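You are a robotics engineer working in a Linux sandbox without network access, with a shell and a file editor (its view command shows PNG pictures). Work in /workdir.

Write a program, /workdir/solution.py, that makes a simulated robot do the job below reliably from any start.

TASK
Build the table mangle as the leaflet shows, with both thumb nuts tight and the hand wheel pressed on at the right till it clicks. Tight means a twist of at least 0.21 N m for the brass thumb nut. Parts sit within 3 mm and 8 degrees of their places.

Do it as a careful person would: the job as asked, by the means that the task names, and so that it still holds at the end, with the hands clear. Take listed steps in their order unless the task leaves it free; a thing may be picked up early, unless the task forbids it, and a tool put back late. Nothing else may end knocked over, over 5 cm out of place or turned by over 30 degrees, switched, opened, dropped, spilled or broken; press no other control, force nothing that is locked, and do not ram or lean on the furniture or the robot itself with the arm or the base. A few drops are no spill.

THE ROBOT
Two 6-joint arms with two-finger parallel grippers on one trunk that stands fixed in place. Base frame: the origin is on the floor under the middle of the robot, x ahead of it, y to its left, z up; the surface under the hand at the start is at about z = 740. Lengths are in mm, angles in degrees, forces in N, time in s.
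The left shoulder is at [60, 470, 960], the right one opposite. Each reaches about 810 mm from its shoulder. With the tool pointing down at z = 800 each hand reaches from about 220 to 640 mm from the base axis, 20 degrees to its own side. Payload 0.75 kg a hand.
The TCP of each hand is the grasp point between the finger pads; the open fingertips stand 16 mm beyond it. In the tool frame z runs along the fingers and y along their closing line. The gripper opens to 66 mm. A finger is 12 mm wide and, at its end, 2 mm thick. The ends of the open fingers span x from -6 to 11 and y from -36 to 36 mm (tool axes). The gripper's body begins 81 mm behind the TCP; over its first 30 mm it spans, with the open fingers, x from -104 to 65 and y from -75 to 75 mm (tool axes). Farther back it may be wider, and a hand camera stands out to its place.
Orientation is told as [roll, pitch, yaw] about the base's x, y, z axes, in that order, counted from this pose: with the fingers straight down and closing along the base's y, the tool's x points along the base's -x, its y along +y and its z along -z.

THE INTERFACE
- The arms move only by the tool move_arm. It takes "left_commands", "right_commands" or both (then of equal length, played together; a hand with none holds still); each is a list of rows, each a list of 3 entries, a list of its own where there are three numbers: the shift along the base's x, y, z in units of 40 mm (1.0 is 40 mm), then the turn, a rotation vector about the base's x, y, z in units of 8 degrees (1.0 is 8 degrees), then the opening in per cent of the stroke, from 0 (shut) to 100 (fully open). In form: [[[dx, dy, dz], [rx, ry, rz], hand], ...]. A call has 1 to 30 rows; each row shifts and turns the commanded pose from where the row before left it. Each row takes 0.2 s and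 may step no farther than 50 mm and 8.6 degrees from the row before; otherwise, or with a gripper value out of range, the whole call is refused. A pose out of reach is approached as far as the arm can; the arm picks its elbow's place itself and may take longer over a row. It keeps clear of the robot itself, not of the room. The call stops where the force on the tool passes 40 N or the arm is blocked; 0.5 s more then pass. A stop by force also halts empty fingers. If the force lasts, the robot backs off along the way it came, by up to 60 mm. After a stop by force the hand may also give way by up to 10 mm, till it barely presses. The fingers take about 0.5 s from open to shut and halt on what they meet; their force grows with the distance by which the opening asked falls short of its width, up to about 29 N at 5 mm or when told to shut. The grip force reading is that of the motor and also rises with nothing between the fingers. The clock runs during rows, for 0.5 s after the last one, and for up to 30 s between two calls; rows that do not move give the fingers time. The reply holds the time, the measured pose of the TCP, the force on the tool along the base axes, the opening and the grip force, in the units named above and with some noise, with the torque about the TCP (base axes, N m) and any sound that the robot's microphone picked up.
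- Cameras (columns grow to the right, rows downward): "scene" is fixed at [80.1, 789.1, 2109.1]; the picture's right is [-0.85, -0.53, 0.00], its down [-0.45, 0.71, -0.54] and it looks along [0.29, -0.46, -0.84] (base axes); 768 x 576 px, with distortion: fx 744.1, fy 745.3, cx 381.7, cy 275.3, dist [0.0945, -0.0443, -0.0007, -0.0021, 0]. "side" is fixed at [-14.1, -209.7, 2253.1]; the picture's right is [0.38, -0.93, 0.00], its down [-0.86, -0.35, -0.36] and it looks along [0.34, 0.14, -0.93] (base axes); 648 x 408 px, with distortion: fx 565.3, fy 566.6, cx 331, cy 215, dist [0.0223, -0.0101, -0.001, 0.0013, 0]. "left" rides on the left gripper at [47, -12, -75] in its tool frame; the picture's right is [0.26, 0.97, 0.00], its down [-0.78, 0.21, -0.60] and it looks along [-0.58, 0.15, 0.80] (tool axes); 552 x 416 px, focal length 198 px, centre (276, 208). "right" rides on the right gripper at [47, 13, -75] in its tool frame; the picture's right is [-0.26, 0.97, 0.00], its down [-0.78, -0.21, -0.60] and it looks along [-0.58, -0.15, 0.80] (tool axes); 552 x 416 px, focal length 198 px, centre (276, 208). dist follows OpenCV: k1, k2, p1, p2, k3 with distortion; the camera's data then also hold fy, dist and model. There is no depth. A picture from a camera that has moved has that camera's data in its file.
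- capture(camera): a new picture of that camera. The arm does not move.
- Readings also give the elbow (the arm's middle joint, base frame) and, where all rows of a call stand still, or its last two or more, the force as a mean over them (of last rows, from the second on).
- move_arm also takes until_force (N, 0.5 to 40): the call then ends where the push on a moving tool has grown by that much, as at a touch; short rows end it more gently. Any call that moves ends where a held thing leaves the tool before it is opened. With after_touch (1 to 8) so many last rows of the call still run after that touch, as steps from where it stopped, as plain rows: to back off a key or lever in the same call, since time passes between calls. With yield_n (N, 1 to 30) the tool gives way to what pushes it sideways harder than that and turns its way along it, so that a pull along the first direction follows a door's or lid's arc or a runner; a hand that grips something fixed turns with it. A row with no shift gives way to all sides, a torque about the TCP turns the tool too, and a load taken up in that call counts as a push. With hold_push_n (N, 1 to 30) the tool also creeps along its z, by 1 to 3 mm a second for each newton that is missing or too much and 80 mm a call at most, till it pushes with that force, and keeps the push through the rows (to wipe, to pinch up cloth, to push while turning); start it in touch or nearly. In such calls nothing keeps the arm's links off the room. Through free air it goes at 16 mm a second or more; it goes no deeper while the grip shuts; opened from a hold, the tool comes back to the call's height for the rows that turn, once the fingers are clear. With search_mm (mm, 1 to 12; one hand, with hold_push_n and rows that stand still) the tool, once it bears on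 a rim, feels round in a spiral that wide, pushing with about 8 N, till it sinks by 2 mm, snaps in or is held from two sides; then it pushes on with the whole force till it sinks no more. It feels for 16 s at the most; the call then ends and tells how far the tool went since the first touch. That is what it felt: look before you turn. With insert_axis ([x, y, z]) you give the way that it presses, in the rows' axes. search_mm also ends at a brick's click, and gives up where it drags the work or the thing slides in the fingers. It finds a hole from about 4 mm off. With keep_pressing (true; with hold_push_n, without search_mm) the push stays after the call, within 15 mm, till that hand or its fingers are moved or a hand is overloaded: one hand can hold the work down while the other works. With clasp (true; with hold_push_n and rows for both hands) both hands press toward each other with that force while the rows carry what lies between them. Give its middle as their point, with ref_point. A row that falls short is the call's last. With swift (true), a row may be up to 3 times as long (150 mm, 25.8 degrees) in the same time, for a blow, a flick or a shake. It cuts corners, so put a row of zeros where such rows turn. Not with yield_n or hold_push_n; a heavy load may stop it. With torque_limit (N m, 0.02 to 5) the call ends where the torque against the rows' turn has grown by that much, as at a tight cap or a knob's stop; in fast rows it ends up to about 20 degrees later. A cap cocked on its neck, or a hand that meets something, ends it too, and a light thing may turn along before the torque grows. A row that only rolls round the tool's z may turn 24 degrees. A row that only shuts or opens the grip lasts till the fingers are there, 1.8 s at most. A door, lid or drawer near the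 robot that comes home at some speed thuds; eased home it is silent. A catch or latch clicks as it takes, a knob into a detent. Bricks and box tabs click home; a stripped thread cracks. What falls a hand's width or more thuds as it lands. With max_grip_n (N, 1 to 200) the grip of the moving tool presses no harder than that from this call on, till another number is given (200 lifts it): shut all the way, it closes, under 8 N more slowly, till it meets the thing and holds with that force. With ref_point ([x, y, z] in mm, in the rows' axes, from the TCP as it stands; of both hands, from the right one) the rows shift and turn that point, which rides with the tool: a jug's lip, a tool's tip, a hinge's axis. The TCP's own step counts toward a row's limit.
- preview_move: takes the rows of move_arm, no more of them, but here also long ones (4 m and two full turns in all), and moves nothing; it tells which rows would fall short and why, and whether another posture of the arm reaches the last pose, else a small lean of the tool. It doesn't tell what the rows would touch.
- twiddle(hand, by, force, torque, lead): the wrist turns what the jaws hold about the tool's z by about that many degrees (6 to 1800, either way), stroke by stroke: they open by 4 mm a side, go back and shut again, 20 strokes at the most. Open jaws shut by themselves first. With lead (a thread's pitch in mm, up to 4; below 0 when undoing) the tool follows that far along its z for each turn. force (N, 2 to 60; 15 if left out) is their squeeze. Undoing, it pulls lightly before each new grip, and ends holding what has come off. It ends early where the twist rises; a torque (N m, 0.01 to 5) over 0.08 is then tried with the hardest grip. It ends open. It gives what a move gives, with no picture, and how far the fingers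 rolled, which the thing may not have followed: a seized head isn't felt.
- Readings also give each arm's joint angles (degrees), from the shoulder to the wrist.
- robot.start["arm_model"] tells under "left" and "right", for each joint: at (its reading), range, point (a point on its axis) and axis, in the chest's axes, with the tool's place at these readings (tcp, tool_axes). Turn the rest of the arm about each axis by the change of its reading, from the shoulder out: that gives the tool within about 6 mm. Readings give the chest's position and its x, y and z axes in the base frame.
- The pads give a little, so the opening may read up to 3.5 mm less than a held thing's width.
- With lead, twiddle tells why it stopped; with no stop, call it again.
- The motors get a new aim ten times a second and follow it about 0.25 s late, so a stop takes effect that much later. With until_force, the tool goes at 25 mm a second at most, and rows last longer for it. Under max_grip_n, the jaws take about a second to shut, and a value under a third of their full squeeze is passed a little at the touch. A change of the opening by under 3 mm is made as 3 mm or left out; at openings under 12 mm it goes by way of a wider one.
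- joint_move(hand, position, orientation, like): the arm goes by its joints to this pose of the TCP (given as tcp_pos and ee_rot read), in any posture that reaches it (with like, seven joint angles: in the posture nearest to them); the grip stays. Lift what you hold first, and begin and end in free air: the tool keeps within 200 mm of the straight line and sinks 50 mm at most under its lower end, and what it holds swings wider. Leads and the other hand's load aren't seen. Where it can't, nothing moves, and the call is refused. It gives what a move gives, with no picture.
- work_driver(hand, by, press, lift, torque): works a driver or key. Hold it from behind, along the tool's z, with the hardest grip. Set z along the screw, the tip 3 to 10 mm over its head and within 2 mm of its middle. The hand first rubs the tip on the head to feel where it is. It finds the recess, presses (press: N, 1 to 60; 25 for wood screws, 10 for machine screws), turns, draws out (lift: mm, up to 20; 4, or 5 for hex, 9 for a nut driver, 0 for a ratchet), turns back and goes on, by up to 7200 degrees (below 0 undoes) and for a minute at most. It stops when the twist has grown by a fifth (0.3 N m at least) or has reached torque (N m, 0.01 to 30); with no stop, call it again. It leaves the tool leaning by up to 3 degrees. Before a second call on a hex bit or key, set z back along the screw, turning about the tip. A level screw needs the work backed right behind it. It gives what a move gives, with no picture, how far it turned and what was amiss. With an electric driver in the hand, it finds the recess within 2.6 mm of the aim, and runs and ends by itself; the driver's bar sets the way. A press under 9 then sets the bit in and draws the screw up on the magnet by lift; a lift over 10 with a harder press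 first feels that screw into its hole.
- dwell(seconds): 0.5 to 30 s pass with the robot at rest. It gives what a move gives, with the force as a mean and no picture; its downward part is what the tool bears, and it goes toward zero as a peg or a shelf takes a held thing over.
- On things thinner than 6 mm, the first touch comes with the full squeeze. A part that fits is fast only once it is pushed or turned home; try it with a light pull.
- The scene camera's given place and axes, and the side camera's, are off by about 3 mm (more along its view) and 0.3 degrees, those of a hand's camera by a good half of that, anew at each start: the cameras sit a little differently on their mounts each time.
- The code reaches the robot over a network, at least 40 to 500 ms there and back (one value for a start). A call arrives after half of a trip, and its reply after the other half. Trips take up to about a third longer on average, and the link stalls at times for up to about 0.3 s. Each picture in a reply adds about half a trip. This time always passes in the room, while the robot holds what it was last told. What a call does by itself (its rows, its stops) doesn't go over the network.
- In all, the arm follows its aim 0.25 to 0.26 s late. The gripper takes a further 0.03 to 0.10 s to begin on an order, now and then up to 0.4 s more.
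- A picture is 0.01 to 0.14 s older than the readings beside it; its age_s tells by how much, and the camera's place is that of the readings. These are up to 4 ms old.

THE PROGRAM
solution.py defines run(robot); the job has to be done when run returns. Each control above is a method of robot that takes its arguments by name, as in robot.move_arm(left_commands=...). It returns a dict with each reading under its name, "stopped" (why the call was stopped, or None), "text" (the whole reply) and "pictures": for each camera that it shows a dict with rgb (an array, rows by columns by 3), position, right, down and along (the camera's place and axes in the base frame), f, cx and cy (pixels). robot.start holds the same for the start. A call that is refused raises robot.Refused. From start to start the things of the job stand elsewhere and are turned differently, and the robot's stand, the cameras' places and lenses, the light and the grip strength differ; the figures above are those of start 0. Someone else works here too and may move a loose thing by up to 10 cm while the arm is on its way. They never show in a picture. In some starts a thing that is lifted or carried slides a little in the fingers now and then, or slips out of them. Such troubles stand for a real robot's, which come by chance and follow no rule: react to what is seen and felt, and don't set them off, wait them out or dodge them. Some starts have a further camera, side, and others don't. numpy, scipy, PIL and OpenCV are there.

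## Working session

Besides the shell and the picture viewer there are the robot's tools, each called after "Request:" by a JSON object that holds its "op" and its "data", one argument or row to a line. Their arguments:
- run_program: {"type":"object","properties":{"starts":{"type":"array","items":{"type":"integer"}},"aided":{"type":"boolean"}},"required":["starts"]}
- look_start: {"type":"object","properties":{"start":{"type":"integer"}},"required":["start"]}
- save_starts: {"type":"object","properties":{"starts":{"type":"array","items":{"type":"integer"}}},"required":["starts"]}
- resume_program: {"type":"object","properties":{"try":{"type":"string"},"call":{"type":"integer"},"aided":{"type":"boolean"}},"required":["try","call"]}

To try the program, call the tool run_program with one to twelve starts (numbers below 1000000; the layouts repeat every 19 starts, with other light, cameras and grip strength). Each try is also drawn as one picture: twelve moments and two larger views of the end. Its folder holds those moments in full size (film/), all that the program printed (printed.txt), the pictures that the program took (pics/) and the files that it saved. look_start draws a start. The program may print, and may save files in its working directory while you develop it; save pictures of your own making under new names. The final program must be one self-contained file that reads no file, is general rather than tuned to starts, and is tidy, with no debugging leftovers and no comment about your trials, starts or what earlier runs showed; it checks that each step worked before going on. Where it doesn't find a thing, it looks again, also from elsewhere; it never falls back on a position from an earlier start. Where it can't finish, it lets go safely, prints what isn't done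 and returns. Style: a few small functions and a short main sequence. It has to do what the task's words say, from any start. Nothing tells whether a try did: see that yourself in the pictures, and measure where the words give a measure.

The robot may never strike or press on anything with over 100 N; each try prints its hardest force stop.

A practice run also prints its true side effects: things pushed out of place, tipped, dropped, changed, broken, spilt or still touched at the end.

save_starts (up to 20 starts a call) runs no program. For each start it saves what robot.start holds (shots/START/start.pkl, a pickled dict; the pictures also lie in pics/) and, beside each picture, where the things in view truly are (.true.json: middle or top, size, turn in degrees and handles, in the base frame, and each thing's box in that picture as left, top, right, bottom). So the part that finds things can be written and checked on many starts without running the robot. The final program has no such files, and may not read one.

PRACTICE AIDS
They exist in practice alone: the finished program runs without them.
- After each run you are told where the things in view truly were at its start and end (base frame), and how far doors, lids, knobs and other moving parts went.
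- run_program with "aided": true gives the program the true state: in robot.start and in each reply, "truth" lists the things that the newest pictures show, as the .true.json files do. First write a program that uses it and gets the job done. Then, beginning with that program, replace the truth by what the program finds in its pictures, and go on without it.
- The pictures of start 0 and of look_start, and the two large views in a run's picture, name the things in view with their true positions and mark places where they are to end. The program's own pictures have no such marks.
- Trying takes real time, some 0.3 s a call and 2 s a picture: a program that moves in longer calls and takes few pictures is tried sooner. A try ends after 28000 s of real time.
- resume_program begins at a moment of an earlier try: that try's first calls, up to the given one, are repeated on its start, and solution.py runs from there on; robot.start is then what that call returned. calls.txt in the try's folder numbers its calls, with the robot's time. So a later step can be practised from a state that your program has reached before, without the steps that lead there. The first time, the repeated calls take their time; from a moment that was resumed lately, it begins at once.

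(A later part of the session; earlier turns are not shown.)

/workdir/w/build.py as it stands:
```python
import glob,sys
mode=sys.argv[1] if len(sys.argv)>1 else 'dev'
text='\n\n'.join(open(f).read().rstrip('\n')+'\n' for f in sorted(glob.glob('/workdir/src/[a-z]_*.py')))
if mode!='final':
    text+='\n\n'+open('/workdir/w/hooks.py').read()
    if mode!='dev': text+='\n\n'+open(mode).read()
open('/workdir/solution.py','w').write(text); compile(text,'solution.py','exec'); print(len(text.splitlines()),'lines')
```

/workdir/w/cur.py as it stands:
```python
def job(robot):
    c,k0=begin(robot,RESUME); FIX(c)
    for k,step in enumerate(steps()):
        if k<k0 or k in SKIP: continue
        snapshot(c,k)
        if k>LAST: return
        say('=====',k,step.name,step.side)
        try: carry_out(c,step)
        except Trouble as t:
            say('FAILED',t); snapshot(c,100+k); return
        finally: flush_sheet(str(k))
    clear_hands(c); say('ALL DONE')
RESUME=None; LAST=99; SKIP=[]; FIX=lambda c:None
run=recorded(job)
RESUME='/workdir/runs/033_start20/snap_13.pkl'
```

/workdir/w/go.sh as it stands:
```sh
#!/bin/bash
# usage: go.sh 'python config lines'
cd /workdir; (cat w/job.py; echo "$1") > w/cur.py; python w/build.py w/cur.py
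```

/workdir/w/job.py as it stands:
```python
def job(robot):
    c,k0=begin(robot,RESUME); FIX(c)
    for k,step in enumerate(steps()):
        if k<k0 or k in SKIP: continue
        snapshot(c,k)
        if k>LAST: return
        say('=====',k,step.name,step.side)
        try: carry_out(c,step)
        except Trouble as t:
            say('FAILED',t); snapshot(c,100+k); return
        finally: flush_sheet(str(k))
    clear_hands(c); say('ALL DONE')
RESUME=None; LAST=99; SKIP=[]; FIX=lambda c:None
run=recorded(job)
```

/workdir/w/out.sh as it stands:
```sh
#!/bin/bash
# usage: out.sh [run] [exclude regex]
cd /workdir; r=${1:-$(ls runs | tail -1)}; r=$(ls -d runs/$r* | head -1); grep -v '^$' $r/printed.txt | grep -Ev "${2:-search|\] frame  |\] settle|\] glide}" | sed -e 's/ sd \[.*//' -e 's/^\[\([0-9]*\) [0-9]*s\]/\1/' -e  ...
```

```bash
cd /workdir && w/out.sh 041 'XXXX' 200
```

```text
1408 == SNAP 13
1408 ===== 13 hand wheel 0
1408 take:r c0.7 w23 t24 az-13^ L17 z-2
1417 loose hand wheel right 0.73 423 [-0.1 -0. 0.3 0.1 -0.1 -0. ]
1417 settle [ 0.1 -0.9 5.5 -0.4 -0. 0.1]
1418 glide [-0.2 -0.8 -1.3 0.2 0.4 -0.3]
1419 loose hand wheel right 0.72 322 [-0. -0.5 -0.2 0. 0. -0.2]
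1420 settle [ 0.7 -0.9 -0.7 0. 0.1 -0.2]
1421 width 23.2 23.4 33.0 [ 0.3 -1.3 -0.7 -0.3 0.3 0.2]
1423 held hand wheel right 0.77 329 [ 0.6 0.4 -0.5 0.2 -0.1 0.4]
1423 put:r c1.3 w23 t75 az71v L5 z69
1430 held hand wheel right 0.73 312 [ 0.1 -0.1 0.4 0. 0. 0.2]
1430 frame right 0.69 85 [ 0.3 -0.3 -0.9 0.1 -0. 0.1]
1432 held hand wheel right 0.74 314 [ 0. 0.2 -0.3 -0.1 0. 0. ]
1432 frame right 0.62 77 [ 0. 0.2 -0.7 0. -0.1 0.1]
1436 approach [ 0.3 -0.5 -0.3 -0.3 -0.2 -0. ] [0. 0. 0.]
1437 press 0 1.3 [0.5 0.7 0.1] [-2.6 -1.1 1.4] 
1438 press 0 2.6 [-0.3 2.3 -0.4] [-3.9 -2.5 0.8] 
1439 press 0 3.9 [-0. 3.5 -0.1] [-4.1 -1.8 0.2] 
1440 press 0 5.2 [ 0.1 4.8 -0.3] [-3.5 -2.1 -0.2] 
1441 press 0 6.5 [-0.2 5.4 -0.3] [-2.6 -2.1 0.3] 
1442 press 0 7.8 [ 0.2 6.4 -0.2] [-3.2 -2.5 0.4] 
1443 press 0 9.1 [ 0.5 7.7 -0.2] [-2.5 -2.7 0.4] 
1444 press 0 10.4 [ 0.3 8.6 -0.2] [-4.3 -2.2 1.4] 
1445 press 0 11.7 [ 0.4 11.1 -0.4] [-3.2 -2.8 -0.2] 
1446 press 0 13.0 [ 0.6 11.9 -0.4] [-2.3 -1.1 0.8] 
1447 press 0 14.3 [ 1. 13. -0.2] [-4.3 -3.4 2.9] 
1448 press 0 15.6 [ 0.5 14.2 -0.5] [-2.6 -2.1 0.7] 
1449 press 0 16.9 [ 0.4 16.8 0.4] [-2.9 -2. -0.2] 
1450 press 0 18.2 [ 0.8 17.8 0. ] [-3. -2. 0.5] 
1451 press 0 19.5 [ 1. 18.9 -0. ] [-4.8 -4.1 -0.5] 
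1452 press 0 20.8 [ 1. 19. -0.1] [-8.1 -6.3 2.9] 
1453 press 0 22.1 [ 1.2 19.2 -0. ] [-9.6 -9.4 4.2] 
1454 press 1.5 20.5 [ 1.1 19.4 -0. ] [-3. -4.7 1.7] 
1455 press 3.0 20.7 [ 1.1 19.3 0. ] [-4.8 -6.5 -1.3] 
1456 press 4.5 20.7 [ 1.3 19.5 -0.1] [-4.1 -8. 0.6] 
1457 press 6.0 20.8 [ 1.2 19.7 -0.1] [-2.2 -8. 0. ] 
1458 press 7.5 21.0 [ 1. 19.8 -0.6] [-0.8 -8.2 0.9] 
1459 press 9.0 21.1 [ 0.5 21. -0.3] [ 0. -8.7 -2.5] 
1460 press 9.0 22.3 [ 0.6 21.1 -0.4] [ -4. -12.2 2.2] 
1461 press 10.5 22.4 [ 1. 21.2 -0.6] [ -6.2 -15.3 1.8] 
1462 press 12.0 22.5 [ 0.9 21.2 -0.6] [ -3.4 -14.7 1.1] 
1463 press 13.5 22.5 [ 1. 21.7 -0.5] [ -5.1 -17.2 -0.2] 
1464 press 13.5 23.0 [ 1. 21.9 -0.5] [ -1.3 -15.1 -2.4] 
1465 press 15.0 23.2 [ 0.9 21.9 -0.4] [ 0.9 -15.8 -2.1] 
1466 press 16.5 23.2 [ 0.8 22.2 -0.2] [ -5. -18.8 -5.5] 
1467 press 18.0 23.5 [ 1. 22.9 -0.5] [ -3.7 -19. 1.4] 
1468 press 18.0 24.2 [ 0.9 23.3 -0.4] [ -7.5 -20.2 -3.6] 
1469 press 18.0 24.6 [ 1. 23.6 -0.1] [ -7.7 -20.2 0.5] 
1470 press 19.5 24.9 [ 1.2 24.3 -0.4] [ -6. -20. -3.2] 
1471 press 19.5 25.6 [ 1.2 24.3 -0.4] [ -8.1 -20.2 -2.6] 
1472 press 21.0 25.6 [ 1. 24.5 -0.1] [ -9.2 -20.5 -5.4] 
1473 press 22.5 25.8 [ 1. 25.4 -0. ] [-13.1 -26.8 -0.5] 
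1474 press 22.5 26.7 [ 1. 25.5 -0.2] [-14.8 -26.6 -0.8] 
1475 EVENT snap None
1475 press 24.0 26.8 [ 0.6 26.2 -0.2] [-10.7 -22.2 -4.3] snap
1480 frame right 0.54 102 [ 0.3 0.2 0.2 -0.1 0.1 -0.2]
1480 seat hand wheel right 0.57 307 [ 0.8 0.5 0.2 -0.1 0.9 -0.3]
1485 ALL DONE
cpu 5 calls 1485
```

```bash
cd /workdir && w/go.sh ""
```

```text
1818 lines
```

Request:
{"op": "run_program", "data": {
  "starts": [22,27,28,29,32,36]
}}

```text
start 22: the program ran to its end; ended at 201 s after 145 calls; force stops 0; side effects: none; picture: runs/042_start22/film.png
truly, at the start (base frame, mm): drip pan middle [434.0, -237.0, 752.0], turned -81.0 degrees; wooden bearing middle [436.0, 214.0, 753.0], turned -76.0 degrees; pressure block middle [388.0, 45.0, 754.0], turned -86.0 degrees; rubber buffer middle [417.0, -58.0, 752.0], turned -101.0 degrees; wooden bearing middle [430.0, 159.0, 753.0], turned -87.0 degrees; pressure block middle [367.0, -26.0, 754.0], turned -89.0 degrees; rubber buffer middle [513.0, -139.0, 752.0], turned -57.0 degrees; grey roller middle [672.0, 431.0, 768.0], turned -166.0 degrees; cream roller middle [586.0, 424.0, 768.0], turned 14.0 degrees; top bar middle [470.0, 459.0, 753.0], turned -90.0 degrees; feed board middle [377.0, 442.0, 746.0], turned -87.0 degrees; brass thumb nut middle [568.0, -140.0, 748.0], turned -110.0 degrees; brass thumb nut middle [509.0, -253.0, 748.0], turned -90.0 degrees; hand wheel middle [595.0, -234.0, 757.0], turned -81.0 degrees
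truly, at the end (base frame, mm): drip pan middle [589.0, 102.0, 764.0], turned -90.0 degrees; wooden bearing middle [436.0, 214.0, 753.0], turned -76.0 degrees; pressure block middle [388.0, 45.0, 754.0], turned -86.0 degrees; rubber buffer middle [417.0, -58.0, 752.0], turned -101.0 degrees; wooden bearing middle [430.0, 159.0, 753.0], turned -87.0 degrees; pressure block middle [367.0, -26.0, 754.0], turned -89.0 degrees; rubber buffer middle [513.0, -139.0, 752.0], turned -57.0 degrees; grey roller middle [672.0, 431.0, 768.0], turned -166.0 degrees; cream roller middle [586.0, 424.0, 768.0], turned 14.0 degrees; top bar middle [470.0, 459.0, 753.0], turned -90.0 degrees; feed board middle [377.0, 442.0, 746.0], turned -87.0 degrees; brass thumb nut middle [568.0, -140.0, 748.0], turned -110.0 degrees; brass thumb nut middle [509.0, -253.0, 748.0], turned -90.0 degrees; hand wheel middle [595.0, -234.0, 757.0], turned -81.0 degrees; mangle leaflet middle [815.0, -124.0, 873.0], turned -80.0 degrees; roller rest middle [627.0, 434.0, 748.0], turned -76.0 degrees

start 27: the program ran to its end; ended at 1236 s after 863 calls; force stops 0; side effects: none; picture: runs/042_start27/film.png
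truly, at the start (base frame, mm): drip pan middle [433.0, -221.0, 752.0], turned -102.0 degrees; wooden bearing middle [464.0, 304.0, 753.0], turned -99.0 degrees; pressure block middle [474.0, 86.0, 754.0], turned -73.0 degrees; rubber buffer middle [360.0, -33.0, 752.0], turned -60.0 degrees; wooden bearing middle [410.0, 84.0, 753.0], turned -70.0 degrees; pressure block middle [448.0, -4.0, 754.0], turned -101.0 degrees; rubber buffer middle [549.0, -61.0, 752.0], turned -103.0 degrees; grey roller middle [672.0, 455.0, 768.0], turned -163.0 degrees; cream roller middle [587.0, 444.0, 768.0], turned 17.0 degrees; top bar middle [481.0, 458.0, 753.0], turned -94.0 degrees; feed board middle [389.0, 467.0, 746.0], turned -88.0 degrees; brass thumb nut middle [606.0, -125.0, 748.0], turned -55.0 degrees; brass thumb nut middle [510.0, -163.0, 748.0], turned -86.0 degrees; hand wheel middle [620.0, -290.0, 757.0], turned -113.0 degrees
truly, at the end (base frame, mm): drip pan middle [589.0, 101.0, 764.0], turned 90.0 degrees; wooden bearing middle [590.0, 195.0, 803.0], turned -90.0 degrees; pressure block middle [590.0, 195.0, 876.0], turned -90.0 degrees; rubber buffer middle [591.0, 194.0, 893.0], turned 33.0 degrees; wooden bearing middle [590.0, 4.0, 803.0], turned -90.0 degrees; pressure block middle [590.0, 5.0, 876.0], turned -89.0 degrees; rubber buffer middle [591.0, 4.0, 893.0], turned -109.0 degrees; grey roller middle [590.0, 85.0, 810.0], turned 0.0 degrees; cream roller middle [589.0, 100.0, 850.0], turned 0.0 degrees; top bar middle [591.0, 100.0, 920.0], turned 90.0 degrees; feed board middle [389.0, 467.0, 746.0], turned -88.0 degrees; brass thumb nut middle [570.0, 195.0, 930.0], turned 73.0 degrees; brass thumb nut middle [610.0, 5.0, 924.0],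 turned -46.0 degrees; hand wheel middle [620.0, -290.0, 757.0], turned -113.0 degrees; roller rest middle [628.0, 456.0, 748.0], turned -73.0 degrees

start 28: the program ran to its end; ended at 762 s after 655 calls; force stops 0; side effects: none; picture: runs/042_start28/film.png
truly, at the start (base frame, mm): drip pan middle [406.0, -242.0, 752.0], turned -71.0 degrees; wooden bearing middle [403.0, 238.0, 753.0], turned -113.0 degrees; pressure block middle [461.0, 62.0, 754.0], turned -89.0 degrees; rubber buffer middle [457.0, -19.0, 752.0], turned -68.0 degrees; wooden bearing middle [431.0, 159.0, 753.0], turned -75.0 degrees; pressure block middle [517.0, -56.0, 754.0], turned -103.0 degrees; rubber buffer middle [411.0, 12.0, 752.0], turned -67.0 degrees; grey roller middle [680.0, 407.0, 768.0], turned -161.0 degrees; cream roller middle [595.0, 393.0, 768.0], turned 19.0 degrees; top bar middle [473.0, 403.0, 753.0], turned -93.0 degrees; feed board middle [375.0, 394.0, 746.0], turned -94.0 degrees; brass thumb nut middle [532.0, -196.0, 748.0], turned -61.0 degrees; brass thumb nut middle [573.0, -267.0, 748.0], turned -119.0 degrees; hand wheel middle [673.0, -282.0, 757.0], turned -102.0 degrees
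truly, at the end (base frame, mm): drip pan middle [589.0, 98.0, 764.0], turned 90.0 degrees; wooden bearing middle [590.0, 195.0, 803.0], turned -90.0 degrees; pressure block middle [590.0, 195.0, 876.0], turned -90.0 degrees; rubber buffer middle [591.0, 6.0, 893.0], turned -151.0 degrees; wooden bearing middle [590.0, 4.0, 803.0], turned -90.0 degrees; pressure block middle [590.0, 5.0, 876.0], turned -90.0 degrees; rubber buffer middle [591.0, 195.0, 894.0], turned -44.0 degrees; grey roller middle [591.0, 85.0, 810.0], turned 0.0 degrees; cream roller middle [590.0, 99.0, 850.0], turned 0.0 degrees; top bar middle [590.0, 101.0, 920.0], turned -90.0 degrees; feed board middle [375.0, 394.0, 746.0], turned -94.0 degrees; brass thumb nut middle [532.0, -196.0, 748.0], turned -61.0 degrees; brass thumb nut middle [573.0, -267.0, 748.0], turned -119.0 degrees; hand wheel middle [673.0, -282.0, 757.0], turned -102.0 degrees; roller rest middle [637.0, 407.0, 748.0], turned -72.0 degrees

start 29: the program ran to its end; ended at 1345 s after 870 calls; force stops 0; side effects: none; picture: runs/042_start29/film.png
truly, at the start (base frame, mm): drip pan middle [423.0, -290.0, 752.0], turned -78.0 degrees; wooden bearing middle [384.0, 225.0, 753.0], turned -99.0 degrees; pressure block middle [470.0, 19.0, 754.0], turned -100.0 degrees; rubber buffer middle [521.0, -55.0, 752.0], turned -118.0 degrees; wooden bearing middle [456.0, 261.0, 753.0], turned -63.0 degrees; pressure block middle [389.0, 3.0, 754.0], turned -102.0 degrees; rubber buffer middle [456.0, -120.0, 752.0], turned -74.0 degrees; grey roller middle [649.0, 373.0, 768.0], turned 177.0 degrees; cream roller middle [565.0, 391.0, 768.0], turned -3.0 degrees; top bar middle [472.0, 424.0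, 753.0], turned -95.0 degrees; feed board middle [378.0, 383.0, 746.0], turned -91.0 degrees; brass thumb nut middle [428.0, -169.0, 748.0], turned -87.0 degrees; brass thumb nut middle [507.0, -146.0, 748.0], turned -82.0 degrees; hand wheel middle [610.0, -235.0, 757.0], turned -126.0 degrees
truly, at the end (base frame, mm): drip pan middle [589.0, 103.0, 764.0], turned -90.0 degrees; wooden bearing middle [590.0, 5.0, 803.0], turned -90.0 degrees; pressure block middle [590.0, 195.0, 876.0], turned -90.0 degrees; rubber buffer middle [590.0, 195.0, 894.0], turned -101.0 degrees; wooden bearing middle [590.0, 195.0, 803.0], turned -90.0 degrees; pressure block middle [590.0, 6.0, 876.0], turned -90.0 degrees; rubber buffer middle [592.0, 6.0, 893.0], turned -70.0 degrees; grey roller middle [590.0, 85.0, 810.0], turned 0.0 degrees; cream roller middle [589.0, 101.0, 850.0], turned 0.0 degrees; top bar middle [591.0, 100.0, 920.0], turned -90.0 degrees; feed board middle [378.0, 383.0, 746.0], turned -91.0 degrees; brass thumb nut middle [610.0, 5.0, 924.0], turned -49.0 degrees; brass thumb nut middle [570.0, 195.0, 930.0], turned -11.0 degrees; hand wheel middle [610.0, -235.0, 757.0], turned -126.0 degrees; roller rest middle [606.0, 389.0, 748.0], turned -93.0 degrees; mangle leaflet middle [811.0, -91.0, 873.0], turned -87.0 degrees

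start 32: the program ran to its end; ended at 885 s after 831 calls; force stops 0; side effects: none; picture: runs/042_start32/film.png
truly, at the start (base frame, mm): drip pan middle [427.0, -207.0, 752.0], turned -94.0 degrees; wooden bearing middle [431.0, 210.0, 753.0], turned -112.0 degrees; pressure block middle [465.0, 139.0, 754.0], turned -107.0 degrees; rubber buffer middle [444.0, -33.0, 752.0], turned -121.0 degrees; wooden bearing middle [372.0, 196.0, 753.0], turned -86.0 degrees; pressure block middle [429.0, 46.0, 754.0], turned -92.0 degrees; rubber buffer middle [495.0, -97.0, 752.0], turned -121.0 degrees; grey roller middle [679.0, 392.0, 768.0], turned -168.0 degrees; cream roller middle [593.0, 388.0, 768.0], turned 12.0 degrees; top bar middle [493.0, 388.0, 753.0], turned -91.0 degrees; feed board middle [405.0, 443.0, 746.0], turned -83.0 degrees; brass thumb nut middle [503.0, -179.0, 748.0], turned -63.0 degrees; brass thumb nut middle [600.0, -296.0, 748.0], turned -99.0 degrees; hand wheel middle [623.0, -152.0, 757.0], turned -56.0 degrees
truly, at the end (base frame, mm): drip pan middle [589.0, 103.0, 764.0], turned -90.0 degrees; wooden bearing middle [590.0, 195.0, 803.0], turned -90.0 degrees; pressure block middle [590.0, 195.0, 876.0], turned -90.0 degrees; rubber buffer middle [590.0, 194.0, 893.0], turned -56.0 degrees; wooden bearing middle [590.0, 5.0, 803.0], turned -90.0 degrees; pressure block middle [590.0, 5.0, 876.0], turned -90.0 degrees; rubber buffer middle [591.0, 5.0, 893.0], turned -158.0 degrees; grey roller middle [590.0, 85.0, 810.0], turned 0.0 degrees; cream roller middle [589.0, 100.0, 850.0], turned 0.0 degrees; top bar middle [591.0, 101.0, 920.0], turned -90.0 degrees; feed board middle [405.0, 443.0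, 746.0], turned -83.0 degrees; brass thumb nut middle [503.0, -179.0, 748.0], turned -63.0 degrees; brass thumb nut middle [600.0, -296.0, 748.0], turned -99.0 degrees; hand wheel middle [623.0, -152.0, 757.0], turned -56.0 degrees; roller rest middle [635.0, 397.0, 748.0], turned -78.0 degrees

start 36: the program ran to its end; ended at 1532 s after 869 calls; force stops 0; side effects: none; picture: runs/042_start36/film.png
truly, at the start (base frame, mm): drip pan middle [398.0, -228.0, 752.0], turned -72.0 degrees; wooden bearing middle [369.0, 244.0, 753.0], turned -91.0 degrees; pressure block middle [427.0, 75.0, 754.0], turned -62.0 degrees; rubber buffer middle [390.0, -30.0, 752.0], turned -116.0 degrees; wooden bearing middle [363.0, 43.0, 753.0], turned -114.0 degrees; pressure block middle [471.0, 19.0, 754.0], turned -99.0 degrees; rubber buffer middle [529.0, -117.0, 752.0], turned -121.0 degrees; grey roller middle [676.0, 410.0, 768.0], turned -168.0 degrees; cream roller middle [590.0, 406.0, 768.0], turned 12.0 degrees; top bar middle [463.0, 403.0, 753.0], turned -92.0 degrees; feed board middle [386.0, 423.0, 746.0], turned -86.0 degrees; brass thumb nut middle [628.0, -160.0, 748.0], turned -109.0 degrees; brass thumb nut middle [515.0, -319.0, 748.0], turned -92.0 degrees; hand wheel middle [606.0, -259.0, 757.0], turned -81.0 degrees
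truly, at the end (base frame, mm): drip pan middle [590.0, 102.0, 764.0], turned -91.0 degrees; wooden bearing middle [590.0, 195.0, 803.0], turned -90.0 degrees; pressure block middle [590.0, 195.0, 876.0], turned -90.0 degrees; rubber buffer middle [591.0, 195.0, 894.0], turned -33.0 degrees; wooden bearing middle [590.0, 4.0, 803.0], turned -90.0 degrees; pressure block middle [590.0, 4.0, 876.0], turned -90.0 degrees; rubber buffer middle [590.0, 4.0, 893.0], turned 166.0 degrees; grey roller middle [590.0, 85.0, 810.0], turned 0.0 degrees; cream roller middle [589.0, 101.0, 850.0], turned 0.0 degrees; top bar middle [590.0, 99.0, 920.0], turned -90.0 degrees; feed board middle [386.0, 423.0, 746.0], turned -86.0 degrees; brass thumb nut middle [571.0, 195.0, 930.0], turned -3.0 degrees; brass thumb nut middle [610.0, 5.0, 924.0], turned 163.0 degrees; hand wheel middle [606.0, -259.0, 757.0], turned -81.0 degrees; roller rest middle [634.0, 415.0, 748.0], turned -78.0 degrees; mangle leaflet middle [819.0, -107.0, 873.0], turned -101.0 degrees
```

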